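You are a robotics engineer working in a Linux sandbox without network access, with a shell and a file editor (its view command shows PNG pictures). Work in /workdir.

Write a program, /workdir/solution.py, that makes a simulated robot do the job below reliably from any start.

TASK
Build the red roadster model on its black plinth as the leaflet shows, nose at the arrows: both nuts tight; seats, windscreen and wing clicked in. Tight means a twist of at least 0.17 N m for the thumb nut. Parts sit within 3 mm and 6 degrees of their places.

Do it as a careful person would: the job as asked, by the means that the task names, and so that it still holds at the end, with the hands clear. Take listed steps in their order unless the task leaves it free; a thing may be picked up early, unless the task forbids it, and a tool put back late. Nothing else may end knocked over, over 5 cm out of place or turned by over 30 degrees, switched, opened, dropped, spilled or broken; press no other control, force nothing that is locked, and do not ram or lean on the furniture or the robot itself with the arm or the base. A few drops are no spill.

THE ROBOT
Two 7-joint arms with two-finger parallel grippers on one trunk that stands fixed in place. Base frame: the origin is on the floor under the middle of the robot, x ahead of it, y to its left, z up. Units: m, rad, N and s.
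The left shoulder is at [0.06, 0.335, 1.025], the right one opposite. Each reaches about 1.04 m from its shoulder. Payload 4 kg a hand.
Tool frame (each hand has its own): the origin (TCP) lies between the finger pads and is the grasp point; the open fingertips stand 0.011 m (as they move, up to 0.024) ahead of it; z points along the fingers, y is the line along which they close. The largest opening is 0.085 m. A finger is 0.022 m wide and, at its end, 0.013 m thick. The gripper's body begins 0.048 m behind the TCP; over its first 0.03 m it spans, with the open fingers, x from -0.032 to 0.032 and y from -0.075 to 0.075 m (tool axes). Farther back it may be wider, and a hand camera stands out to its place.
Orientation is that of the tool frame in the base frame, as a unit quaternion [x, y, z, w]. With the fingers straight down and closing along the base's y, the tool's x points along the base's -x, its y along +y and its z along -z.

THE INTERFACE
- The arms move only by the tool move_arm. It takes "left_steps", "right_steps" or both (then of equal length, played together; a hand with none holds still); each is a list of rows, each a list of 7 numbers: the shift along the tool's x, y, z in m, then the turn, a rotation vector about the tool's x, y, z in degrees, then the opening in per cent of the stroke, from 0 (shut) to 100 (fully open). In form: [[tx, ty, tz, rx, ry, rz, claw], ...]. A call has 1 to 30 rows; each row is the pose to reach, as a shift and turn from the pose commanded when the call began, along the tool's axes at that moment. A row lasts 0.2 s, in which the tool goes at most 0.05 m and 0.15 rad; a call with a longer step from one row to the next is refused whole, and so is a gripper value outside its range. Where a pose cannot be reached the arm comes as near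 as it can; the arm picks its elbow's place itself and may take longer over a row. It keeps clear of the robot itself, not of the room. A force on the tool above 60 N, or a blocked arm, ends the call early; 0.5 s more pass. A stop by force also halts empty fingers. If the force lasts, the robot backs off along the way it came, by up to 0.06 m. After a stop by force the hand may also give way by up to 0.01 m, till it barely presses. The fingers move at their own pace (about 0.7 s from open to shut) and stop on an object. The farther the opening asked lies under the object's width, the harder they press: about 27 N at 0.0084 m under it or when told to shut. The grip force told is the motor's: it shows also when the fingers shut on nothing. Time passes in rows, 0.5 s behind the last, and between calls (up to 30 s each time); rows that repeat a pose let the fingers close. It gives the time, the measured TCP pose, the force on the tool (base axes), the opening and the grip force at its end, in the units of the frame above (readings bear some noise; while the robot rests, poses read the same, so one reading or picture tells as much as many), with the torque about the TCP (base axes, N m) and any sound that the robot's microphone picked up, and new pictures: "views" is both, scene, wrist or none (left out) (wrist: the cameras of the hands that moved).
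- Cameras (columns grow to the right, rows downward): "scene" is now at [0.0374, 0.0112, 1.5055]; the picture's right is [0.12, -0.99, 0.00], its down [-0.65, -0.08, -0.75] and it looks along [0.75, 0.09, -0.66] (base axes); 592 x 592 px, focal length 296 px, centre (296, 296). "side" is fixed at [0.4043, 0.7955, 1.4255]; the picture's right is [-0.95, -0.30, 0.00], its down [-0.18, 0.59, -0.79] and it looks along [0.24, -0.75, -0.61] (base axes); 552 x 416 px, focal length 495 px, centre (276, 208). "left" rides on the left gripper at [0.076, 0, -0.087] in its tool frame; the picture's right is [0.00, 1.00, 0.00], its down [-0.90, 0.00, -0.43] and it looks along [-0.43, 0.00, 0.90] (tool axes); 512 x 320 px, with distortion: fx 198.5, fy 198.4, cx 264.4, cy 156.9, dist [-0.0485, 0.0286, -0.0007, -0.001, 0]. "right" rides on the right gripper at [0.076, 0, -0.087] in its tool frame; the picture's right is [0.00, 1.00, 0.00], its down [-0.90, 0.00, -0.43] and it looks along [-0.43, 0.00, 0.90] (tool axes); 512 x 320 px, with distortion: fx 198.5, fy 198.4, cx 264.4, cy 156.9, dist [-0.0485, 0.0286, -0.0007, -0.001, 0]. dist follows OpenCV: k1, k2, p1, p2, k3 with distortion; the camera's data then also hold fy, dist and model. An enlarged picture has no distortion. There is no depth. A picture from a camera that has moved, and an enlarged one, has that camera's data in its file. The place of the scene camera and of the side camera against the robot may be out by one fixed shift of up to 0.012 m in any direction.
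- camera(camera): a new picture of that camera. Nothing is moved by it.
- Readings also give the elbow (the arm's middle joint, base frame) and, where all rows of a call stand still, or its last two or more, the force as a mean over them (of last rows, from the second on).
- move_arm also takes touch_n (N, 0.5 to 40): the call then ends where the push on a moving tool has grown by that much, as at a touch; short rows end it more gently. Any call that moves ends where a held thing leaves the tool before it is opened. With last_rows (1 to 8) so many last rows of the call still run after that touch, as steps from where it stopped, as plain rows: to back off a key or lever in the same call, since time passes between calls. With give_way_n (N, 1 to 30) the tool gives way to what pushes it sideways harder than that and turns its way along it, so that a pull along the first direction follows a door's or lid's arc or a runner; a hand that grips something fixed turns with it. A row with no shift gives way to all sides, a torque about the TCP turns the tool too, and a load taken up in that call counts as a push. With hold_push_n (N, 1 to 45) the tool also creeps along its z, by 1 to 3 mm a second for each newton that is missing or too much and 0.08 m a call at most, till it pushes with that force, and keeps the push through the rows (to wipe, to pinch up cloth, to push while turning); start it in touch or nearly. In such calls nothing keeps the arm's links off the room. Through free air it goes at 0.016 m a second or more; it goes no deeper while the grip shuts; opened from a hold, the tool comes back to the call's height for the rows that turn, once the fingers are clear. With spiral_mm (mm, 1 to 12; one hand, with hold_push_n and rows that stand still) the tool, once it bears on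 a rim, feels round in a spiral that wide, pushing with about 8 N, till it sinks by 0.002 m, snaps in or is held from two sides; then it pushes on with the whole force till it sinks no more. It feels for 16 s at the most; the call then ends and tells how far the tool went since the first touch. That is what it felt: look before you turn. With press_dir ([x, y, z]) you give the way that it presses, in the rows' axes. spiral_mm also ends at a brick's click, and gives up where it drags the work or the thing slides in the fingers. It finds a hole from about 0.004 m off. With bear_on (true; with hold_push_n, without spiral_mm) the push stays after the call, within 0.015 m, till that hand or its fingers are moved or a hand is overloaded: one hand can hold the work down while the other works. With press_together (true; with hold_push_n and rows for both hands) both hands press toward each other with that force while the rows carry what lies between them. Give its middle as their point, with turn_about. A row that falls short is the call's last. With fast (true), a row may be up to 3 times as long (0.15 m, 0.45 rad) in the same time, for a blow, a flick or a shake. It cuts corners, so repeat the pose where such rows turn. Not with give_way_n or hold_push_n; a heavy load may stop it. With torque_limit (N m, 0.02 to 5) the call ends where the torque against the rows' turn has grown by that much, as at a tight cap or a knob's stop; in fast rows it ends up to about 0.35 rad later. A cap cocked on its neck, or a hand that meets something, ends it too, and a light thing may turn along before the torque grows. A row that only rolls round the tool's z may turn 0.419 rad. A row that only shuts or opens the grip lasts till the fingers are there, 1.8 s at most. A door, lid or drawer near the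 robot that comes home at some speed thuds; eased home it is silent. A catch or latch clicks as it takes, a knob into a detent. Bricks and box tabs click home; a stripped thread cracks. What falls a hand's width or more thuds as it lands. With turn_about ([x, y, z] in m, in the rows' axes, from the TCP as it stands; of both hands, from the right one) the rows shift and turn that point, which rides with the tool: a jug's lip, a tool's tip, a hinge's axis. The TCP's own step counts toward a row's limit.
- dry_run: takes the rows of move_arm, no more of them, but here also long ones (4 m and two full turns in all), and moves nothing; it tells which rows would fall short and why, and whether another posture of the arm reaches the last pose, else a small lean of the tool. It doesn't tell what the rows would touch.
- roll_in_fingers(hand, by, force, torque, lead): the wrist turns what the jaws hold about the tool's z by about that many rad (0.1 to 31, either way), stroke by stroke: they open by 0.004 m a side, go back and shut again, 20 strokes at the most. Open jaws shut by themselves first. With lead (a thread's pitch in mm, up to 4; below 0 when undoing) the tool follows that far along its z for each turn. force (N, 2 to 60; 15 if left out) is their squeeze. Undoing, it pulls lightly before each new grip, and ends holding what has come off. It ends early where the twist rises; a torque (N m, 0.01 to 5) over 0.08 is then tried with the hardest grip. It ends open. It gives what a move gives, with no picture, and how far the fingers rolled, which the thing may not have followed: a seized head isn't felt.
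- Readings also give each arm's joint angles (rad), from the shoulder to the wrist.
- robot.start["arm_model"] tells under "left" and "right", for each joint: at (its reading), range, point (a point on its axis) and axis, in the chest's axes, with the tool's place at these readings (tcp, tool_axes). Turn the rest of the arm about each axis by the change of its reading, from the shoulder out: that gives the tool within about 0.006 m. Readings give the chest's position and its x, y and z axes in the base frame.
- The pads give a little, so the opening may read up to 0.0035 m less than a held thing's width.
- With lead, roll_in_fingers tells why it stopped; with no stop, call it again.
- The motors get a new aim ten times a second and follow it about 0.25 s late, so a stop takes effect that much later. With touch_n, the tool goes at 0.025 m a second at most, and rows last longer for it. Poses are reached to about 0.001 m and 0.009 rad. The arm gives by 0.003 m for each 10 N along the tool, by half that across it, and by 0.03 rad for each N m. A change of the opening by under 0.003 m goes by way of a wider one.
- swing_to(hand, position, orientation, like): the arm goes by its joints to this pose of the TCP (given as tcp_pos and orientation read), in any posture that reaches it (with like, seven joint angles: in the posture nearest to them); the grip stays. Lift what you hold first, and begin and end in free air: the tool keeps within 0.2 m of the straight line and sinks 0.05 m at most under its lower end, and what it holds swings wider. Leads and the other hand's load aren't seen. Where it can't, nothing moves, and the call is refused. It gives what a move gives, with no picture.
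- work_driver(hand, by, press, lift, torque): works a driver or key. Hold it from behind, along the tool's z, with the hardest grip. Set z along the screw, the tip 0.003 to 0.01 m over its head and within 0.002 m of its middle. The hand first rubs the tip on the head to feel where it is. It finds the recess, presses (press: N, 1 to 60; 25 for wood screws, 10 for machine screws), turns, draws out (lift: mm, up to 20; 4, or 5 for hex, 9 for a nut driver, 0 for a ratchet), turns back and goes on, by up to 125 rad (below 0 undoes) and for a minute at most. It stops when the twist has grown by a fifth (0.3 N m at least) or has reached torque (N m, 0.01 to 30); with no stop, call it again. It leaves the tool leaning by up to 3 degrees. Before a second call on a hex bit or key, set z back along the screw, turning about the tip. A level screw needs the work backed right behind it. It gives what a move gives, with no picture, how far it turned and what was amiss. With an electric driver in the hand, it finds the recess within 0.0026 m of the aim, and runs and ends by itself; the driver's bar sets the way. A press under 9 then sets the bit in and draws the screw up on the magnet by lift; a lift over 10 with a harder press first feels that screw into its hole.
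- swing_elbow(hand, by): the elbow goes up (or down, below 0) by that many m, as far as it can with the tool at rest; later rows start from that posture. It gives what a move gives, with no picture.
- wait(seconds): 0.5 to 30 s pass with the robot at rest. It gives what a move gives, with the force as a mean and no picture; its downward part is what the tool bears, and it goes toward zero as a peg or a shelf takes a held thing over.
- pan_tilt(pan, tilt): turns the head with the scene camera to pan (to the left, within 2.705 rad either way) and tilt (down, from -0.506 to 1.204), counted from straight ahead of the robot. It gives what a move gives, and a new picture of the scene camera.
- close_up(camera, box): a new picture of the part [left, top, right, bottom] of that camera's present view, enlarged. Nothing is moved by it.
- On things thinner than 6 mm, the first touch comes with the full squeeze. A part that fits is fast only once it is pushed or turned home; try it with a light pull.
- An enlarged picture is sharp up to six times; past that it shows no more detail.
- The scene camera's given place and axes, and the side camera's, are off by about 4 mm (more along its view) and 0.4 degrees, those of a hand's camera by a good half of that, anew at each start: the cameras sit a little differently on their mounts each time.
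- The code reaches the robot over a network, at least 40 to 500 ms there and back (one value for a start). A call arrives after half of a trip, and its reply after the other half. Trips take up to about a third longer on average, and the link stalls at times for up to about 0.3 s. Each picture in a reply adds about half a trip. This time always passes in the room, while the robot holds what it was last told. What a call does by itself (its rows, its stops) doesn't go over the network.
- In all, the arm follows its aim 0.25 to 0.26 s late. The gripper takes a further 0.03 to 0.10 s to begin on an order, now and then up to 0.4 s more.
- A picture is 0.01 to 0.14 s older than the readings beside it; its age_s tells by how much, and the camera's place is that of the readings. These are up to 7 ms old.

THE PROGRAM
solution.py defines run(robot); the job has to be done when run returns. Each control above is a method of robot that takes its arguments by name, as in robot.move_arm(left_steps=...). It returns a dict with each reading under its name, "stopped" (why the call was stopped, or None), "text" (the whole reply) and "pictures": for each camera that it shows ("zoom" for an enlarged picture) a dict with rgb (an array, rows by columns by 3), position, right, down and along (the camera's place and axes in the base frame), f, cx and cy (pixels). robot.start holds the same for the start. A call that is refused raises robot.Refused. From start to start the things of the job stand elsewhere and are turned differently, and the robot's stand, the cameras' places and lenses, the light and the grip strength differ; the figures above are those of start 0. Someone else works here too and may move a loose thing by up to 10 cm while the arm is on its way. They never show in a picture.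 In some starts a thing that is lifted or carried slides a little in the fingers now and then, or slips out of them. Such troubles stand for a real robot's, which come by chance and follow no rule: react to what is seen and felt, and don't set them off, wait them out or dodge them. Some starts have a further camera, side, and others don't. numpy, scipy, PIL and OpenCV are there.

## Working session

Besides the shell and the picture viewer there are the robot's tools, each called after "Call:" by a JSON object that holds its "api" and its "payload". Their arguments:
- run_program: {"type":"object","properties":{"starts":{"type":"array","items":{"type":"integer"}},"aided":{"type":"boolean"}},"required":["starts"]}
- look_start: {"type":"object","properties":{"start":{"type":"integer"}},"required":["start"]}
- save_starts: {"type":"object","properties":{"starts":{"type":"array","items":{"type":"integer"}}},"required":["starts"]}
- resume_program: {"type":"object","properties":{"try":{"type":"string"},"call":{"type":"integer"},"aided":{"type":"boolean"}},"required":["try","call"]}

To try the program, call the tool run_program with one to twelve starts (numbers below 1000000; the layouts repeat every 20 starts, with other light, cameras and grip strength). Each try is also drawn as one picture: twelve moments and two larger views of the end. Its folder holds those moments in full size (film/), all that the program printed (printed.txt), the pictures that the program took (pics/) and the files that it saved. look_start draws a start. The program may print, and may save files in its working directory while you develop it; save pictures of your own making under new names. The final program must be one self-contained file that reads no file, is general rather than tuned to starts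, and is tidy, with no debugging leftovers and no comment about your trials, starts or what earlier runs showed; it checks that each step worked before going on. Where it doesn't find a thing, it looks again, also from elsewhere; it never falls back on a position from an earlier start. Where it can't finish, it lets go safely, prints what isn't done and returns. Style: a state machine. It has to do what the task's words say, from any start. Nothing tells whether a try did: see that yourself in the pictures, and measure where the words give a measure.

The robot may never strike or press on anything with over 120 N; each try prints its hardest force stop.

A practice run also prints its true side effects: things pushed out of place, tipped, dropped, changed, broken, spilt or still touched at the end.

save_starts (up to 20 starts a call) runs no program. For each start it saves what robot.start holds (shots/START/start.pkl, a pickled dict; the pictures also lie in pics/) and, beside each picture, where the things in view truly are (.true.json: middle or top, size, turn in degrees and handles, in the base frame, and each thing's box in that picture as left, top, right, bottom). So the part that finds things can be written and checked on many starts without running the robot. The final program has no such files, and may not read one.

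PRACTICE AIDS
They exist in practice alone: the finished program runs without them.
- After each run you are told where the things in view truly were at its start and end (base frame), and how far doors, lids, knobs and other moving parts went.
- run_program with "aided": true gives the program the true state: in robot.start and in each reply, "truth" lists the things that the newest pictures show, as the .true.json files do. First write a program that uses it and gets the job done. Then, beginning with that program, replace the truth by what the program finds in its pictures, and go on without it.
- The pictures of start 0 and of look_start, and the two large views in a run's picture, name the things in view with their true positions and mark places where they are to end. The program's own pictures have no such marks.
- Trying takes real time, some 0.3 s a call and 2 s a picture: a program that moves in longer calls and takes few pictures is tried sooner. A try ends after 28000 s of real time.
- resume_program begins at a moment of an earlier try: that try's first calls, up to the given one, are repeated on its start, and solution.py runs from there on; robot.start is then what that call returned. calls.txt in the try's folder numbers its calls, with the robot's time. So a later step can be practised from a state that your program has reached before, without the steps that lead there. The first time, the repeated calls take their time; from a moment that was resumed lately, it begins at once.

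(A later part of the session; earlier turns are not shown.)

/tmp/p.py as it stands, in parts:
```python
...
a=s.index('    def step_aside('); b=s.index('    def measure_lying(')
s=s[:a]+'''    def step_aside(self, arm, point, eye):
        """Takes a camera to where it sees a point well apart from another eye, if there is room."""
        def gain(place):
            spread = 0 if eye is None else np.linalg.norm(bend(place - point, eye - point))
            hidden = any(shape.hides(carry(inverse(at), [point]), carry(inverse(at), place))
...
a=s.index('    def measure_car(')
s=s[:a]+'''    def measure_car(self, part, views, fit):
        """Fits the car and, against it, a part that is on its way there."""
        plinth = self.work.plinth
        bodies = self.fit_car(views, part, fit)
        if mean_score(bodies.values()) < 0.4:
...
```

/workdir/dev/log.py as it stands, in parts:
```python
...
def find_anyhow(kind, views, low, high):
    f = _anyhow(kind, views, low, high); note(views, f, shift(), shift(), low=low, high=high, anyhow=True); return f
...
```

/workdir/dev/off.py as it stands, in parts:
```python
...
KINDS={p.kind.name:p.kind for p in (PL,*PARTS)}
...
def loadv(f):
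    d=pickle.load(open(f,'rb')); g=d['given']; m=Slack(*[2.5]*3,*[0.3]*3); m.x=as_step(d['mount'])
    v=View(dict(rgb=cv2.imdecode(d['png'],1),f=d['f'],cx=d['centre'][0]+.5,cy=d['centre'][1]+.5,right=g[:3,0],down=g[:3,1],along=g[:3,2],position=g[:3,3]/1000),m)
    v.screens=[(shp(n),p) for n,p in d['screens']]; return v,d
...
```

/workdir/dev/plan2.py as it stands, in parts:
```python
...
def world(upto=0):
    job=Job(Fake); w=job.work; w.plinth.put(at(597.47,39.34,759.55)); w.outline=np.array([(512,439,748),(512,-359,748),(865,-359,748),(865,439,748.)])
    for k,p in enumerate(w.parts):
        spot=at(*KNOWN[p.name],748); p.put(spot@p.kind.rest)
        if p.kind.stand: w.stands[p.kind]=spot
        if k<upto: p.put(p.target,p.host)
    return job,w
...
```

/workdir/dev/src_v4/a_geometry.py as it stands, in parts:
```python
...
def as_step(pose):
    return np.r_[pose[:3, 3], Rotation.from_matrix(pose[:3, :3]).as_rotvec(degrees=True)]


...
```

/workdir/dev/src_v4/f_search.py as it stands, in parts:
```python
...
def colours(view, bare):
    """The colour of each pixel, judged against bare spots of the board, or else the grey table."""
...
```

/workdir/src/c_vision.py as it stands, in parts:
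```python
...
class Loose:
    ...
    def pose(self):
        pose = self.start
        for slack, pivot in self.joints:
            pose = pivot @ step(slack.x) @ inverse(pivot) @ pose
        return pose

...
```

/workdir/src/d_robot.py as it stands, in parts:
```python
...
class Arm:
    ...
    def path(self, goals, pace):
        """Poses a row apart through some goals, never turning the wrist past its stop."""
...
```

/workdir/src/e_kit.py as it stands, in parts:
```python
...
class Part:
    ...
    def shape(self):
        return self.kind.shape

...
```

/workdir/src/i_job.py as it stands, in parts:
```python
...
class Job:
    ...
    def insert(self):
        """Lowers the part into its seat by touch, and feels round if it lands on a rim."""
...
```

```bash
cd /workdir; for s in 200 201 202; do echo "--- $s"; grep -vE "^   \.#" runs/018_start$s/log.txt | head -24 | cut -c1-200; done; ls -la --time-style=full-iso runs/018_start200 runs/018_start201 | cut -c24-; dmesg 2>/dev/null | tail -5; cat /sys/fs/cgroup/memory.events /sys/fs/cgroup/memory.max /sys/fs/cgroup/memory.peak 2>/dev/null; free -m
```

```text
--- 200
 > survey #0 0s 3s real
  f001_plinth_survey plinth 0.88/486 moved [-1.67  7.09 -1.39  0.   -0.   -0.72]
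  f002_plinth_survey plinth 0.86/957 moved [ 1.07 -5.31  5.33  0.   -0.    0.53]
  stock: missing [] changed []
   plinth [597.44  39.98 758.95   0.    -0.    89.93] [array([-1.55, -1.27,  3.9 ,  0.03,  0.21, -0.08]), array([ 0.33,  0.93, -0.51, -0.12, -0.02, -0.01])]
== floor pan -> APPROACH 217s real
   grasp left cost 1.31 (49, 0, 7) play 10.0 cant 0 lean [-10.  -0.   0.] [-10.   0.   0.]
 > approach #56 0s 217s real
  f003_floor_pan_approach floor pan 0.72/781 moved [-0.06 -1.2  -0.57  0.25 -0.05  0.04]
  f004_floor_pan_approach floor pan 0.50/784 moved [ 1.86 -1.2  -0.85  0.2   0.7   0.04]
 > pick #61 0s 241s real
    #63 l touch_n=6 [744.3  95.2 776.3] F [-0.1 -0.6 -0.1] M [0.0, -0.01, -0.01] open 54.5  
    #64 l touch_n=6 [744.   93.9 776.8] F [ 0.7 -0.1  0.4] M [0.02, 0.0, 0.04] open 54.5  
    #66 l touch_n=20 [745.9  94.8 802.4] F [-1.2 -0.1 -1.5] M [0.1, 0.0, 0.02] open 44.1  
 > bring #66 129s 250s real
   DROP floor pan row 8 of 15 at [659.  40. 848.]
floor pan: it has left the fingers
 > recover #69 136s 253s real
    #71 l touch_n=8 [634.5 101.  914.3] F [-0.6 -1.  -0.5] M [0.0, 0.0, 0.03] open 4.1  
== floor pan -> SEARCH 256s real
 > search #73 142s 256s real
  stock: missing ['floor pan'] changed []
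  f005_floor_pan_search floor pan 0.05/2267 moved [-3.2  -2.81  3.45 -1.73  0.84 -0.61]
--- 201
 > survey #0 0s 2s real
  f001_plinth_survey plinth 0.91/477 moved [-8.04  5.16 -4.68  0.    0.    0.24]
    #27 l position=[0.4601, 0.4652, 1.0248] orientation=[0.766044443118978, -0.6427876096865393, -3.935938943670992e-17, 4.6906693763513654e-17] like=[-0.396, 0.298, -0.087, 1.574, 0.024, 1.271, 1.702
  f002_plinth_survey plinth 0.85/956 moved [ 7.8  -5.82  4.81 -0.   -0.   -0.31]
  stock: missing [] changed []
   plinth [596.64  40.05 759.58   0.    -0.    89.94] [array([ 0.47, -1.96, -1.  , -0.36,  0.04, -0.1 ]), array([ 1.07, -1.23, -0.84, -0.02,  0.06, -0.16])]
== floor pan -> APPROACH 213s real
   grasp left cost 1.28 (49, 0, 7) play 10.0 cant 0 lean [-5. -0.  0.] [-5.  0.  0.]
 > approach #57 0s 213s real
  f003_floor_pan_approach floor pan 0.76/765 moved [-0.19 -0.47 -0.44  0.11 -0.27 -0.01]
  f004_floor_pan_approach floor pan 0.54/738 moved [ 1.75 -0.49 -0.63  0.04  0.46 -0.  ]
 > pick #62 0s 231s real
    #64 l touch_n=6 [742.5  90.8 776.9] F [ 0.1  0.7 -1.2] M [0.03, 0.01, 0.0] open 54.4  
    #66 l touch_n=20 [743.5  89.9 802.2] F [ 0.9 -0.2 -0.8] M [0.08, -0.01, -0.02] open 44.0  
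 > bring #66 131s 240s real
   DROP floor pan row 4 of 15 at [736.  42. 849.]
floor pan: it has left the fingers
 > recover #69 136s 243s real
    #71 l touch_n=8 [725.4  95.  914.8] F [-0.3 -0.2  0. ] M [-0.03, -0.01, -0.01] open 3.8  
== floor pan -> SEARCH 246s real
 > search #73 142s 246s real
  f005_floor_pan_search roll hoop 0.64/159 moved [-0.27 -0.51  0.01 -0.    1.56 -0.22]
  stock: missing [] changed [('floor pan', [742.0, 42.0, 763.0], 90)]
  f006_floor_pan_search floor pan 0.05/1960 moved [-0.49 -0.65 -2.83  0.08 -0.13  0.26]
--- 202
 > survey #0 0s 2s real
  f001_plinth_survey plinth 0.89/512 moved [-4.11 -3.73  0.04 -0.    0.   -0.01]
  f002_plinth_survey plinth 0.85/956 moved [4.11 4.07 2.48 0.   0.   0.07]
  stock: missing [] changed []
   plinth [596.56  39.87 759.74   0.     0.    90.1 ] [array([-1.35, -1.43,  1.74,  0.03,  0.15,  0.2 ]), array([-0.53, -0.56,  4.49, -0.34,  0.04, -0.01])]
== floor pan -> APPROACH 216s real
   grasp left cost 1.27 (49, 0, 7) play 10.0 cant 0 lean [-5. -0.  0.] [-5. -0.  0.]
 > approach #56 0s 216s real
  f003_floor_pan_approach floor pan 0.24/770 moved [12.08 -9.9  -0.2   0.5   0.19  0.23]
  f004_floor_pan_approach floor pan 0.26/778 moved [14.74 -9.74 -0.18  0.45  0.58 -0.1 ]
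floor pan: it isn't where it was
 > recover #61 0s 242s real
== floor pan -> SEARCH 242s real
 > search #61 0s 242s real
  stock: missing [] changed [('floor pan', [751.0, 111.0, 764.0], 91)]
  f005_floor_pan_search floor pan 0.05/1792 moved [ 2.91  0.17  9.78  0.38  0.67 -0.14]
  f006_floor_pan_search floor pan 0.76/2342 moved [751.32 110.74 747.68  -0.01   0.03  90.65]
== floor pan -> APPROACH 427s real
   grasp left cost 0.92 (49, 0, 7) play 10.0 cant 0 lean [-0.  0.  0.] [ 0.  0. -0.]
 > approach #85 0s 427s real
  f007_floor_pan_approach floor pan 0.72/765 moved [-0.13 -0.27 -0.33  0.13 -0.28 -0.  ]
  f008_floor_pan_approach floor pan 0.52/738 moved [ 1.69 -0.25 -0.44  0.1   0.31  0.01]
 > pick #90 0s 446s real
    #92 l touch_n=6 [751.5 158.5 776.2] F [-0.4  0.1  0.6] M [0.0, 0.01, 0.0] open 54.3  


nt    4096 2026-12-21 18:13:14.824986322 +0000 .
nt    4096 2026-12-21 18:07:22.880974193 +0000 ..
nt    4096 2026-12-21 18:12:59.232985785 +0000 .link
nt  148949 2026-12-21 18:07:46.465067195 +0000 f001_plinth_survey_0.jpg
nt  761720 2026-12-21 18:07:46.506608340 +0000 f001_plinth_survey_0.pkl
nt  169118 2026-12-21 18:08:34.032976645 +0000 f002_plinth_survey_0.jpg
nt  775742 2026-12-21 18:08:34.103500255 +0000 f002_plinth_survey_0.pkl
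nt  125223 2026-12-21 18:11:25.948982570 +0000 f003_floor_pan_approach_0.jpg
nt  720416 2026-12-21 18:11:26.013008245 +0000 f003_floor_pan_approach_0.pkl
nt  125382 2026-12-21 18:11:27.180982612 +0000 f004_floor_pan_approach_0.jpg
nt  277288 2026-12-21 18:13:14.340986306 +0000 f005_floor_pan_search_0.jpg
nt 1494713 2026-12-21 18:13:14.521213161 +0000 f005_floor_pan_search_0.pkl
nt  296984 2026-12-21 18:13:14.656986317 +0000 f005_floor_pan_search_1.jpg
nt 1473642 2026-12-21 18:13:14.828312488 +0000 f005_floor_pan_search_1.pkl
nt    4156 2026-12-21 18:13:14.828312488 +0000 log.txt
nt    4096 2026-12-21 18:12:59.216178606 +0000 pics
nt       0 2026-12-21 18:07:23.719077750 +0000 printed.txt
nt  123461 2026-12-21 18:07:22.460881109 +0000 solution.py



nt    4096 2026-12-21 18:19:49.984999941 +0000 .
nt    4096 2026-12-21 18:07:22.880974193 +0000 ..
nt   16384 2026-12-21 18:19:45.252999778 +0000 .link
nt  164697 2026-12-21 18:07:46.137520178 +0000 f001_plinth_survey_0.jpg
nt  797430 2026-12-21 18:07:46.219843092 +0000 f001_plinth_survey_0.pkl
nt  156692 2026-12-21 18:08:31.876976571 +0000 f002_plinth_survey_0.jpg
nt  735135 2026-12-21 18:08:31.992646334 +0000 f002_plinth_survey_0.pkl
nt  144099 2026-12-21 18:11:16.428982242 +0000 f003_floor_pan_approach_0.jpg
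nt  762444 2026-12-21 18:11:16.517502729 +0000 f003_floor_pan_approach_0.pkl
nt  143610 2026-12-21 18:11:17.592982282 +0000 f004_floor_pan_approach_0.jpg
nt  219476 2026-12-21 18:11:45.980983260 +0000 f005_floor_pan_search_0.jpg
nt 1157185 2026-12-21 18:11:46.096983264 +0000 f005_floor_pan_search_0.pkl
nt  323582 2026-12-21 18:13:07.984986087 +0000 f006_floor_pan_search_0.jpg
nt 1631134 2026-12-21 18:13:08.364986100 +0000 f006_floor_pan_search_0.pkl
nt  327120 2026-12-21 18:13:08.592986108 +0000 f006_floor_pan_search_1.jpg
nt 1593396 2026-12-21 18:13:08.984595993 +0000 f006_floor_pan_search_1.pkl
nt  144084 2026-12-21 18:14:45.660989453 +0000 f008_floor_pan_approach_0.jpg
nt  767316 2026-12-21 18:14:45.729747714 +0000 f008_floor_pan_approach_0.pkl
nt  143807 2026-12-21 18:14:46.788989492 +0000 f009_floor_pan_approach_0.jpg
nt  151105 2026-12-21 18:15:15.840990493 +0000 f010_floor_pan_bring_0.jpg
nt  771260 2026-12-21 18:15:15.910104476 +0000 f010_floor_pan_bring_0.pkl
nt  191701 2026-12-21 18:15:16.064990501 +0000 f010_floor_pan_bring_1.jpg
nt 1026678 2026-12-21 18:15:16.235496513 +0000 f010_floor_pan_bring_1.pkl
nt  150915 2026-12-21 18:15:17.888990564 +0000 f011_floor_pan_bring_0.jpg
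nt  201162 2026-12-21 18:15:18.168990573 +0000 f011_floor_pan_bring_1.jpg
nt  129470 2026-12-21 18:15:50.684991694 +0000 f012_floor_pan_release_0.jpg
nt  682466 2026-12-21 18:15:50.753710215 +0000 f012_floor_pan_release_0.pkl
nt  149229 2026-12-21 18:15:50.832991699 +0000 f012_floor_pan_release_1.jpg
nt  773555 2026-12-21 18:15:50.909539716 +0000 f012_floor_pan_release_1.pkl
nt  133166 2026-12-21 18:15:51.612991726 +0000 f013_floor_pan_release_0.jpg
nt  158818 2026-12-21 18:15:51.724991730 +0000 f013_floor_pan_release_1.jpg
nt  144938 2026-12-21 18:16:13.876992493 +0000 f014_floor_pan_check_0.jpg
nt  760871 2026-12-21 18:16:13.943629595 +0000 f014_floor_pan_check_0.pkl
nt  159322 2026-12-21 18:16:14.124992502 +0000 f014_floor_pan_check_1.jpg
nt  802489 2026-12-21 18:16:14.252992506 +0000 f014_floor_pan_check_1.pkl
nt  149647 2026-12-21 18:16:15.500992549 +0000 f015_floor_pan_check_0.jpg
nt  168747 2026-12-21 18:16:15.632992554 +0000 f015_floor_pan_check_1.jpg
nt   56557 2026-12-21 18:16:25.371369789 +0000 f016_front_wheel_set_approach_0.jpg
nt  308246 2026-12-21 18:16:25.452992892 +0000 f016_front_wheel_set_approach_0.pkl
nt  125175 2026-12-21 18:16:47.900993666 +0000 f017_front_wheel_set_bring_0.jpg
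nt  689302 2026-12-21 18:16:47.972032050 +0000 f017_front_wheel_set_bring_0.pkl
nt   81708 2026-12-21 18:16:48.013126986 +0000 f017_front_wheel_set_bring_1.jpg
nt  418973 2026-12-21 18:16:48.051947050 +0000 f017_front_wheel_set_bring_1.pkl
nt  137267 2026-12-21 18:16:49.856993733 +0000 f018_front_wheel_set_bring_0.jpg
nt   94004 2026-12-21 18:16:50.184993745 +0000 f018_front_wheel_set_bring_1.jpg
nt   60752 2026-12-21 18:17:10.832994456 +0000 f019_front_wheel_set_release_0.jpg
nt  303110 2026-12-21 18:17:10.892680012 +0000 f019_front_wheel_set_release_0.pkl
nt   82207 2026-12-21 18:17:10.960994461 +0000 f019_front_wheel_set_release_1.jpg
nt  415902 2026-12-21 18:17:11.021358080 +0000 f019_front_wheel_set_release_1.pkl
nt   67506 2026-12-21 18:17:12.936994529 +0000 f020_front_wheel_set_release_0.jpg
nt   98286 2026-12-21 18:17:13.220994539 +0000 f020_front_wheel_set_release_1.jpg
nt   67998 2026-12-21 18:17:27.991098591 +0000 f021_front_wheel_set_check_0.jpg
nt  357547 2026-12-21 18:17:28.068995050 +0000 f021_front_wheel_set_check_0.pkl
nt   75103 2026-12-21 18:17:28.168995054 +0000 f021_front_wheel_set_check_1.jpg
nt  396667 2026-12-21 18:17:28.248995056 +0000 f021_front_wheel_set_check_1.pkl
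nt   77754 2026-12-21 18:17:29.562590915 +0000 f022_front_wheel_set_check_0.jpg
nt   91175 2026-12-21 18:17:29.736995108 +0000 f022_front_wheel_set_check_1.jpg
nt   60412 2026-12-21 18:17:37.048074374 +0000 f023_rear_wheel_set_approach_0.jpg
nt  315414 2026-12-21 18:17:37.081879564 +0000 f023_rear_wheel_set_approach_0.pkl
nt  123233 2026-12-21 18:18:00.664996174 +0000 f024_rear_wheel_set_bring_0.jpg
nt  692363 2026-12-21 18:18:00.812158622 +0000 f024_rear_wheel_set_bring_0.pkl
nt   84072 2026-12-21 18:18:00.936996183 +0000 f024_rear_wheel_set_bring_1.jpg
nt  429926 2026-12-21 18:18:01.004189885 +0000 f024_rear_wheel_set_bring_1.pkl
nt  139051 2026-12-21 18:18:02.900996251 +0000 f025_rear_wheel_set_bring_0.jpg
nt  108795 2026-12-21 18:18:03.308996265 +0000 f025_rear_wheel_set_bring_1.jpg
nt   61479 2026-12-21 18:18:26.132997051 +0000 f026_rear_wheel_set_release_0.jpg
nt  310756 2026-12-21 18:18:26.193296408 +0000 f026_rear_wheel_set_release_0.pkl
nt   78076 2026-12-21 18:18:26.275078891 +0000 f026_rear_wheel_set_release_1.jpg
nt  409801 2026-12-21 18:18:26.353534958 +0000 f026_rear_wheel_set_release_1.pkl
nt   67891 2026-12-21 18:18:27.880421761 +0000 f027_rear_wheel_set_release_0.jpg
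nt  101752 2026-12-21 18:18:28.197190095 +0000 f027_rear_wheel_set_release_1.jpg
nt   68568 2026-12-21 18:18:44.044997669 +0000 f028_rear_wheel_set_check_0.jpg
nt  370968 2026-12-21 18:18:44.124174544 +0000 f028_rear_wheel_set_check_0.pkl
nt   73716 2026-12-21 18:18:44.204997674 +0000 f028_rear_wheel_set_check_1.jpg
nt  400470 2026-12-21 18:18:44.280246996 +0000 f028_rear_wheel_set_check_1.pkl
nt   79607 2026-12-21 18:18:46.455511107 +0000 f029_rear_wheel_set_check_0.jpg
nt   98362 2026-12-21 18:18:46.868997766 +0000 f029_rear_wheel_set_check_1.jpg
nt   60054 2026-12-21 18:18:55.102984994 +0000 f030_dashboard_approach_0.jpg
nt  354214 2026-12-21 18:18:55.145470639 +0000 f030_dashboard_approach_0.pkl
nt   60488 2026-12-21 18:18:55.756998072 +0000 f031_dashboard_approach_0.jpg
nt  190847 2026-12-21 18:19:49.764999934 +0000 f032_dashboard_search_0.jpg
nt 1035313 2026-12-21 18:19:49.864907392 +0000 f032_dashboard_search_0.pkl
nt  163729 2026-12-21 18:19:49.908999939 +0000 f032_dashboard_search_1.jpg
nt  824895 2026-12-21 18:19:49.990302240 +0000 f032_dashboard_search_1.pkl
nt   18122 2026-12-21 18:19:49.990302240 +0000 log.txt
nt   12288 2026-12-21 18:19:45.242164614 +0000 pics
nt       0 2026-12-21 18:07:24.263339910 +0000 printed.txt
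nt  123461 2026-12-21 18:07:22.897403059 +0000 solution.py
               total        used        free      shared  buff/cache   available
Mem:            3987         389        3580          13         269        3597
Swap:              0           0           0
```

```bash
cd /workdir; cat > /tmp/t11.py <<'EOF'
import sys,time,resource; sys.path.insert(0,'/workdir/dev')
from plan2 import *
resource.setrlimit(resource.RLIMIT_AS,(3300<<20,3300<<20))
f,kind,px,py=sys.argv[1],sys.argv[2],float(sys.argv[3]),float(sys.argv[4])
job,w=world(0)
views=[loadv(f+'_%d.pkl'%k)[0] for k in (0,1)]
spots,room=w.spots()
for v in views: v.colours=colours(v,spots[room>12]); print(v.rgb.shape, v.pose[:3,3])
k=KINDS[kind]; point=np.array([px,py,768.]); low,high=point-(70,70,30),point+(70,70,70)
rss=lambda: resource.getrusage(resource.RUSAGE_SELF).ru_maxrss>>10
print('rss',rss())
_scan=scan
import off
def scan2(*a):
    t0=time.time(); r=list(_scan(*a)); print('scan',len(a[2]),'turns %.1fs'%(time.time()-t0),'rss',rss()); return r
off.scan=scan2
t0=time.time(); b=find_anyhow(k,views,low,high); print(b.score,b.count,as_step(b.pose),'%.1fs'%(time.time()-t0),'rss',rss())
EOF
timeout 500 python3 /tmp/t11.py runs/018_start200/f005_floor_pan_search "floor pan" 640 45; tail -12 runs/018_start201/log.txt | cut -c1-180
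```

```text
(923, 1461, 3) [ 635.32   42.48 1009.83]
(923, 1461, 3) [478.43  63.26 957.76]
rss 421
scan 230 turns 16.9s rss 421
scan 1840 turns 26.1s rss 421
scan 69000 turns 389.6s rss 1183
0.242299600650165 604 [706.34  14.83 850.68 -84.73  90.83  -1.78] 452.4s rss 1183
   .#227 r  [593.1  63.4 890.5] F [-0.2  0.1 -0.4] M [0.03, 0.01, 0.01] open 4.0  J[46, 47, 12, 66, 1, 56, -39]
    #228 r touch_n=8 [584.4  62.8 924.5] F [ 0.  -0.3  0. ] M [0.0, -0.04, -0.04] open 4.0  
   .#229 r  [579.4  63.6 944.8] F [-0.5 -0.1  0.4] M [0.0, 0.01, -0.01] open 4.0  J[47, 43, 12, 64, 1, 62, -40]
   .#230 r  [579.4  63.7 944.9] F [-0.2  0.2 -0.1] M [0.01, 0.01, 0.0] open 85.1  J[47, 43, 12, 64, 1, 62, -40]
== dashboard -> SEARCH 701s real
 > search #230 462s 701s real
   .#231 r  [ 459.6 -466.8 1027.5] F [-0.3 -0.2  0.2] M [-0.01, -0.01, 0.02] open 85.1  J[-17, 17, 3, 90, -1, 73, 100]
    #232 r position=[0.4586, -0.4654, 1.0248] orientation=[0.766044443118978, 0.6427876096865393, 3.935938943670992e-17, 4.6906693763513654e-17] like=[-0.649, 0.323, -0.44, 1.574, 
  stock: missing ['dashboard'] changed []
   .#236 l  [547.1  83.1 912. ] F [0.2 0.5 0.9] M [-0.04, 0.05, -0.01] open 85.1  J[28, 30, 1, 94, -2, 41, 2]
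   .#243 l  [545.8 183.3 848.1] F [-0.9 -0.6  0. ] M [0.0, -0.01, -0.02] open 85.1  J[-50, 65, -61, 115, -5, 11, 89]
  f032_dashboard_search dashboard 0.33/472 moved [ 3.12 -4.14 -6.95 -1.82 -0.74  1.  ]
```

```bash
cd /workdir; cat dev/mont.py; python3 - <<'EOF'
import cv2,numpy as np
fs=['runs/018_start200/f005_floor_pan_search_0.jpg','runs/018_start200/f005_floor_pan_search_1.jpg','runs/018_start203/f115_right_flank_bring_0.jpg','runs/018_start203/f115_right_flank_bring_1.jpg']
ims=[]
for f in fs:
    im=cv2.imread(f); s=min(750/im.shape[1],500/im.shape[0]); im=cv2.resize(im,None,fx=s,fy=s,interpolation=cv2.INTER_AREA); c=np.zeros((500,750,3),np.uint8); c[:im.shape[0],:im.shape[1]]=im; ims.append(c)
cv2.imwrite('/tmp/m.png',np.vstack([np.hstack(ims[:2]),np.hstack(ims[2:])]))
EOF
```

```text
import sys
from PIL import Image, ImageDraw
import os
def mont(out, files, cols=3, scale=1.0):
    ims=[Image.open(f).convert('RGB') for f in files]
    ims=[i.resize((int(i.width*scale),int(i.height*scale)),Image.LANCZOS) for i in ims]
    w=max(i.width for i in ims); h=max(i.height for i in ims)
    rows=(len(ims)+cols-1)//cols
    W=Image.new('RGB',(w*cols,h*rows))
    for k,i in enumerate(ims):
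        ImageDraw.Draw(i).text((3,3),os.path.basename(files[k]),fill=(0,255,0))
        W.paste(i,((k%cols)*w,(k//cols)*h))
    W.save(out)
if __name__=='__main__':
    mont(sys.argv[1],sys.argv[4:],int(sys.argv[2]),float(sys.argv[3]))
```

View /tmp/m.png

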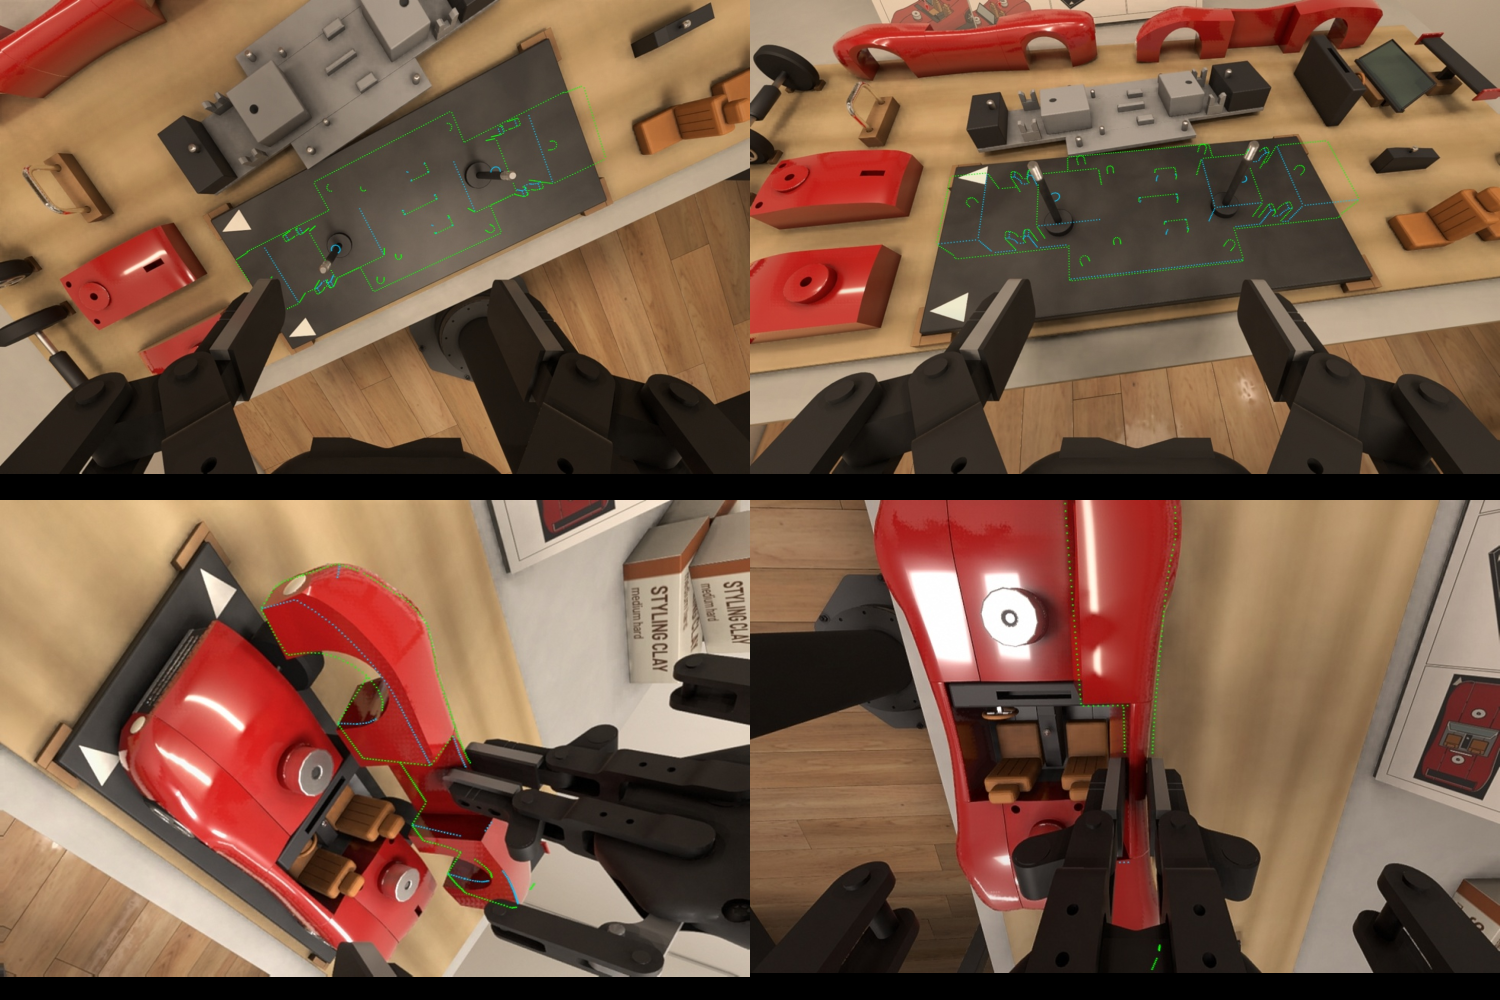

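```bash
cd /workdir; ls runs/018_start202/pics | head -70 | tr '\n' ' '; echo; ls runs/018_start202/pics | wc -l; sed -n '25,62p;186,206p' runs/018_start202/calls.txt | tr '\n' ';'; cat runs/018_start202/pics/$(ls runs/018_start202/pics | grep json | sed -n 8p); ls runs/01[5-8]_*/f*search_1.pkl | wc -l; df -h /workdir | tail -1
```

```text
000_left.json 000_left.png 000_right.json 000_right.png 000_scene.json 000_scene.png 000_side.json 000_side.png 004_scene.json 004_scene.png 005_zoom.json 005_zoom.png 006_zoom.json 006_zoom.png 009_zoom.json 009_zoom.png 010_zoom.json 010_zoom.png 011_zoom.json 011_zoom.png 012_zoom.json 012_zoom.png 015_zoom.json 015_zoom.png 016_zoom.json 016_zoom.png 017_zoom.json 017_zoom.png 018_zoom.json 018_zoom.png 021_zoom.json 021_zoom.png 022_zoom.json 022_zoom.png 023_zoom.json 023_zoom.png 024_zoom.json 024_zoom.png 027_zoom.json 027_zoom.png 028_zoom.json 028_zoom.png 029_zoom.json 029_zoom.png 030_zoom.json 030_zoom.png 034_zoom.json 034_zoom.png 035_zoom.json 035_zoom.png 036_zoom.json 036_zoom.png 038_zoom.json 038_zoom.png 041_zoom.json 041_zoom.png 042_zoom.json 042_zoom.png 043_zoom.json 043_zoom.png 044_zoom.json 044_zoom.png 047_zoom.json 047_zoom.png 048_zoom.json 048_zoom.png 049_zoom.json 049_zoom.png 050_zoom.json 050_zoom.png 
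1430
25 41.6 s close_up;26 48.9 s move_arm;27 53.1 s move_arm;28 53.5 s close_up;29 54.0 s close_up;30 54.5 s close_up;31 55.0 s close_up;32 60.9 s move_arm;33 61.3 s close_up;34 61.8 s close_up;35 62.3 s close_up;36 62.8 s close_up;37 69.0 s move_arm;38 69.4 s close_up;39 69.9 s close_up;40 70.4 s close_up;41 70.9 s close_up;42 76.8 s move_arm;43 77.1 s close_up;44 77.6 s close_up;45 84.8 s move_arm;46 85.1 s close_up;47 85.6 s close_up;48 87.8 s close_up;49 88.3 s close_up;50 88.8 s close_up;51 89.3 s close_up;52 89.8 s close_up;53 90.3 s close_up;54 95.4 s close_up;55 95.9 s close_up;56 96.4 s close_up;57 131.0 s move_arm;58 131.4 s close_up;59 131.9 s close_up;60 132.4 s close_up;61 132.9 s close_up;62 140.8 s move_arm;186 483.1 s move_arm;187 486.5 s move_arm;188 487.6 s close_up;189 489.2 s close_up;190 490.8 s close_up;191 503.0 s move_arm;192 504.1 s close_up;193 505.6 s close_up;194 507.2 s close_up;195 508.7 s close_up;196 516.3 s move_arm;197 517.4 s close_up;198 518.9 s close_up;199 520.5 s close_up;200 522.1 s close_up;201 523.6 s close_up;202 525.2 s close_up;203 550.7 s move_arm;204 551.8 s close_up;205 553.3 s close_up;206 555.1 s close_up;{"position": [0.5204, 0.0089, 0.9796], "right": [-0.8525, 0.5228, -0.0003], "down": [0.3808, 0.6213, 0.6848], "along": [0.3583, 0.5837, -0.7287], "f": 479.8, "cx": 643.8, "cy": 386.3, "age_s": 0.03}100
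/dev/vda        252G  4.9G   77G   7% /
```

```bash
cd /workdir; ls; wc -l src/* dev/*.py; cat src/f_search.py
```

```text
dev
pics
runs
shots
solution.py
src
start0
   290 src/a_geometry.py
   233 src/b_parts.tpl
   279 src/c_vision.py
   271 src/d_robot.py
   200 src/e_kit.py
   185 src/f_search.py
   256 src/g_work.py
   302 src/h_eyes.py
   339 src/i_job.py
    88 dev/asm1.py
   115 dev/base.py
    13 dev/build.py
   265 dev/c_vision_old.py
    53 dev/cal0.py
    36 dev/exp1.py
    23 dev/exp2.py
   115 dev/exp3.py
    27 dev/fine.py
    11 dev/gfit.py
    23 dev/load.py
    96 dev/log.py
    15 dev/mont.py
    20 dev/off.py
    28 dev/ortho.py
   105 dev/pfit.py
    22 dev/plan2.py
    41 dev/prov.py
    25 dev/short.py
     7 dev/sl.py
    29 dev/stats.py
     5 dev/sub.py
     7 dev/tail.py
    53 dev/under.py
  3577 total


# ---------------------------------------------------------------------------------------------
# Finding things
# ---------------------------------------------------------------------------------------------

# Each colour, lit and shaded, against the board's wood: logs of lightness, red/green, blue/green.
TINTS = np.array([(WOOD, 0.05, 0, 0), (WOOD, -0.3, 0.02, -0.03), (GREY, 0.05, -0.13, 0.26),
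                  (GREY, -0.25, -0.08, 0.2), (DARK, -0.75, -0.13, 0.27), (DARK, -1.2, 0, 0.1),
                  (RED, -0.75, 1.25, 0.2), (RED, -1, 0.7, 0), (RED, -0.3, 0.5, 0.25),
                  (ORANGE, -0.3, 0.28, -0.24), (ORANGE, -0.9, 0.3, -0.3),
                  (BROWN, -0.2, 0.11, -0.07), (BROWN, -0.9, 0.18, -0.08)])
PITCH = 3.0


def colours(view, bare):
    """The colour of each pixel, judged against bare spots of the board, or else the grey table."""
    logs = np.log(cv2.GaussianBlur(view.rgb.astype(np.float32), (0, 0), 1.0) + 6)
    tints = logs @ np.float32([[0.1, 1, 0], [0.1, -1, -1], [0.1, 0, 1]])
    uv = view.project(bare)
    samples = (TINTS[:, 1:] * (0.3, 1, 1)).astype(np.float32)
    if view.shows(uv).sum() > 10:
        tints -= np.median(sample(tints, uv[view.shows(uv)]), axis=0)
    else:
        tints -= np.median(tints, axis=(0, 1)) - samples[TINTS[:, 0] == GREY][0]
    misses = [((tints - tint) ** 2).sum(axis=2) for tint in samples]
    return TINTS[:, 0].astype(np.uint8)[np.argmin(misses, axis=0)]


def grown(mask, pixels):
    disc = cv2.getStructuringElement(cv2.MORPH_ELLIPSE, (2 * int(abs(pixels) + 0.5) + 1,) * 2)
    return (cv2.dilate if pixels > 0 else cv2.erode)(mask.astype(np.uint8), disc) > 0


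def blots(mask):
    """The outlines of the patches of a mask, largest first."""
    found = cv2.findContours(mask.astype(np.uint8), cv2.RETR_EXTERNAL, cv2.CHAIN_APPROX_SIMPLE)[0]
    return [contour[:, 0] for contour in sorted(found, key=cv2.contourArea, reverse=True)]


def dark_slabs(view, length, width):
    """The poses of all level dark rectangles in a view, if they have a given size."""
    light, eye = view.rgb.mean(axis=2), view.pose[:3, 3]
    for share in (0.5, 0.4, 0.62, 0.3, 0.75):
        thin = 0.012 * view.f
        for blot in blots(grown(grown(light < share * np.median(light), -thin), thin))[:8]:
            rim = view.on_level(blot, eye[2] - 1000)[:, :2].astype(np.float32)
            middle, sides, angle = cv2.minAreaRect(rim)
            scale = length / max(*sides, 1)
            if (0.4 < scale < 1.3 and 0.9 < scale * min(sides) / width < 1.2
                    and cv2.contourArea(rim) > 0.8 * np.prod(sides)):
                top = eye + scale * np.r_[middle - eye[:2], -1000]
                yield shift(*top) @ turn(z=angle + 90 * (sides[1] > sides[0]))


def unexplained(view, shape, scale):
    """Where a view has the colours of a shape, and no known thing accounts for them."""
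    expected = np.full(view.colours.shape, WOOD, np.uint8)
    solids = [(carry(pose, solid.points), solid.colour)
              for thing, pose in view.screens for solid in thing.solids]
    for points, colour in sorted(solids, key=lambda solid: solid[0][:, 2].max()):
        rim = cv2.convexHull(view.project(points).clip(-9999, 9999).astype(np.int32))
        cv2.fillConvexPoly(expected, rim, colour)
    own = {solid.colour for solid in shape.solids} - {CHROME} or {GREY, DARK}
    return np.any([(view.colours == colour) & ~grown(np.isin(expected, (colour, CHROME)), 4 * scale)
                   for colour in own], axis=0)


def attitudes(shape, downs, turns=1):
    """The turns that bring one of a shape's directions down, with any heading."""
    count = int(np.ceil(np.pi * shape.size.max() / (1.3 * PITCH) / turns))
    tilts = [turn(*bend(down + (1e-4, 0, 0), -UP)) for down in np.array(downs, float)]
    return [turn(z=360 * k / count / turns) @ tilt for tilt in tilts for k in range(count)]


def stable_sides(shape):
    """The directions that point down when a shape lies freely on a level."""
    planes = ConvexHull(shape.hull).equations
    normals, heights = planes[:, :3], -planes @ np.r_[shape.core.mean(axis=0), 1]
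    lowest = np.where(normals @ normals.T > 0.85, heights, np.inf).argmin(axis=1)
    return normals[lowest == np.arange(len(normals))]


def all_sides(count=300):
    z = np.linspace(-1, 1, count)
    around = np.arange(count) * np.pi * (3 - np.sqrt(5))
    return np.c_[np.sqrt(1 - z * z) * np.cos(around), np.sqrt(1 - z * z) * np.sin(around), z]


def crowded(shape, pose, view, error):
    """Whether a shape would take up the room of a thing known in a view."""
    return any(overlap(shape, pose, *thing, error) for thing in view.screens)


def scan(shape, views, turns, low, high, count):
    """The likeliest poses of a shape whose middle and underside lie between two corners.

    Space is carved by the shape's colours in all views. The poses whose core keeps to what is
    left are then rated by their edges.
    """
    rim = np.linalg.norm(shape.size) * np.array([0.5, 0.5, 0]) + 3 * PITCH
    axes = [np.arange(a, b, PITCH) for a, b in zip(low - rim, high + rim + (0, 0, 2 * rim[0]))]
    axes[2] = axes[2][:45]
    space = np.stack(np.meshgrid(*axes, indexing="ij", copy=False), axis=-1, dtype=np.float32)
    hint = np.zeros(space.shape[:3], np.float32)
    for view in views:
        scale = view.f / np.linalg.norm(view.pose[:3, 3] - (low + high) / 2)
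        chart = grown(unexplained(view, shape, scale), 2 * scale) + 0.5
        chart = np.minimum(chart * grown(view.colours != WOOD, 2 * scale), 1).astype(np.float32)
        hint += (sample(chart - 0.5, view.project(space))[..., 0] + 0.5) / len(views)
    inside = np.all((space[..., :2] >= low[:2]) & (space[..., :2] <= high[:2]), axis=-1)
    spots = np.flatnonzero(inside & maximum_filter(hint > 0.7, 5))
    space, strides = space.reshape(-1, 3), np.array(hint.strides) // hint.itemsize
    anchor, groups = shape.core[np.linalg.norm(shape.core - shape.centre, axis=1).argmin()], []
    for pose in turns:
        pose = pose @ shift(*-anchor)
        under = carry(pose, shape.hull)[:, 2].min()
        heights = space[spots, 2] + under
        left = spots[(heights >= low[2] - PITCH / 2) & (heights < high[2] + PITCH / 2)]
        total = np.zeros(len(left), np.float32)
        for k, offset in enumerate(np.rint(carry(pose, shape.core) / PITCH).astype(int) @ strides):
            total = total + hint.take(left + offset, mode="clip")
            keep = total >= 0.8 * k - 0.6
            left, total = left[keep], total[keep]
            if not len(left):
                break
        places = space[left].astype(float)
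        places[:, 2] = np.clip(places[:, 2] + under, low[2], high[2]) - under
        patches = (places[:, :2] // 100) @ (1, 100)
        for own in (patches == patch for patch in np.unique(patches)):
            groups.append((total[own] / len(shape.core), pose, places[own]))
    found, ratings = [], []
    for shares, pose, places in sorted(groups, key=lambda group: -group[0].max())[:900]:
        poses = np.tile(pose, (len(places), 1, 1))
        poses[:, :3, 3] += places
        middle, rating = poses[shares.argmax()], np.zeros(len(poses))
        for view in views:
            edges = view.edges(shape, middle, 150)
            if len(edges.index) >= 10:
                rating += view.rate(edges, middle, poses, PITCH) / (edges.weight.sum() + 5)
        best = np.argsort(-rating * shares)[:10]
        found.append(poses[best])
        ratings.append((rating * shares)[best])
    best = distinct(np.vstack(found), np.concatenate(ratings), shape, 5 * count, 8) if found else []
    return itertools.islice((pose for pose in best if not crowded(shape, pose, views[0], 6)), count)


def board_outline(view, plinth):
    """The corners of the board, which is the wood that shows round the plinth."""
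    level = plinth.pose @ inverse(plinth.kind.rest)
    ring = carry(level, (plinth.shape.skin * (1.08, 1.2, 0))[plinth.shape.skin[:, 2] < 0])
    wood = grown(grown(colours(view, ring) == WOOD, -3), 3)
    patches = cv2.connectedComponents(wood.astype(np.uint8))[1]
    touched = np.bincount(patches[view.cells(np.eye(4)[None], ring)].ravel()) > len(ring) / 20
    rim = view.on_level(np.vstack(blots(wood & np.isin(patches, np.flatnonzero(touched)))), level[2, 3])
    corners = cv2.boxPoints(cv2.minAreaRect(rim[:, :2].astype(np.float32)))
    return np.c_[corners, np.full(4, level[2, 3])]


def find_upright(kinds, view, low, high):
    """Fits of some kinds of parts as they may stand on the board, the most telling first."""
    fits = []
    for kind in kinds:
        shape = kind.laid_out
        for pose in scan(shape, [view], attitudes(shape, [-UP], kind.turns), low, high, 6):
            fit = fit_near(shape, [view], pose, (4, 4, 0.1, 0.05, 0.05, 4), pose, 3.5)
            if fit.worth > 0.5:
                fits.append((kind, fit))
    return sorted(fits, key=lambda found: -(found[1].score - 0.45) * found[1].count)


def find_anyhow(kind, views, low, high):
    """The best fit of a kind of part that may stand, lie on a side or lean on something."""
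    shape, best = kind.shape, Body(kind.shape, np.eye(4))
    for downs in ([-UP], stable_sides(shape), all_sides()):
        for pose in scan(shape, views, attitudes(shape, downs), low, high, 10):
            for reach in (5.0, 2.0):
                fit = fit_near(shape, views, pose, (4, 4, 4, 6, 6, 6), pose @ shift(*shape.centre), reach)
                pose = fit.pose
            if (fit.worth > 1.03 * best.worth and carry(pose, shape.hull)[:, 2].min() > low[2] - 3
                    and not crowded(shape, pose, views[0], 3)):
                best = fit
        if best.worth > 0.7:
            break
    return best
```

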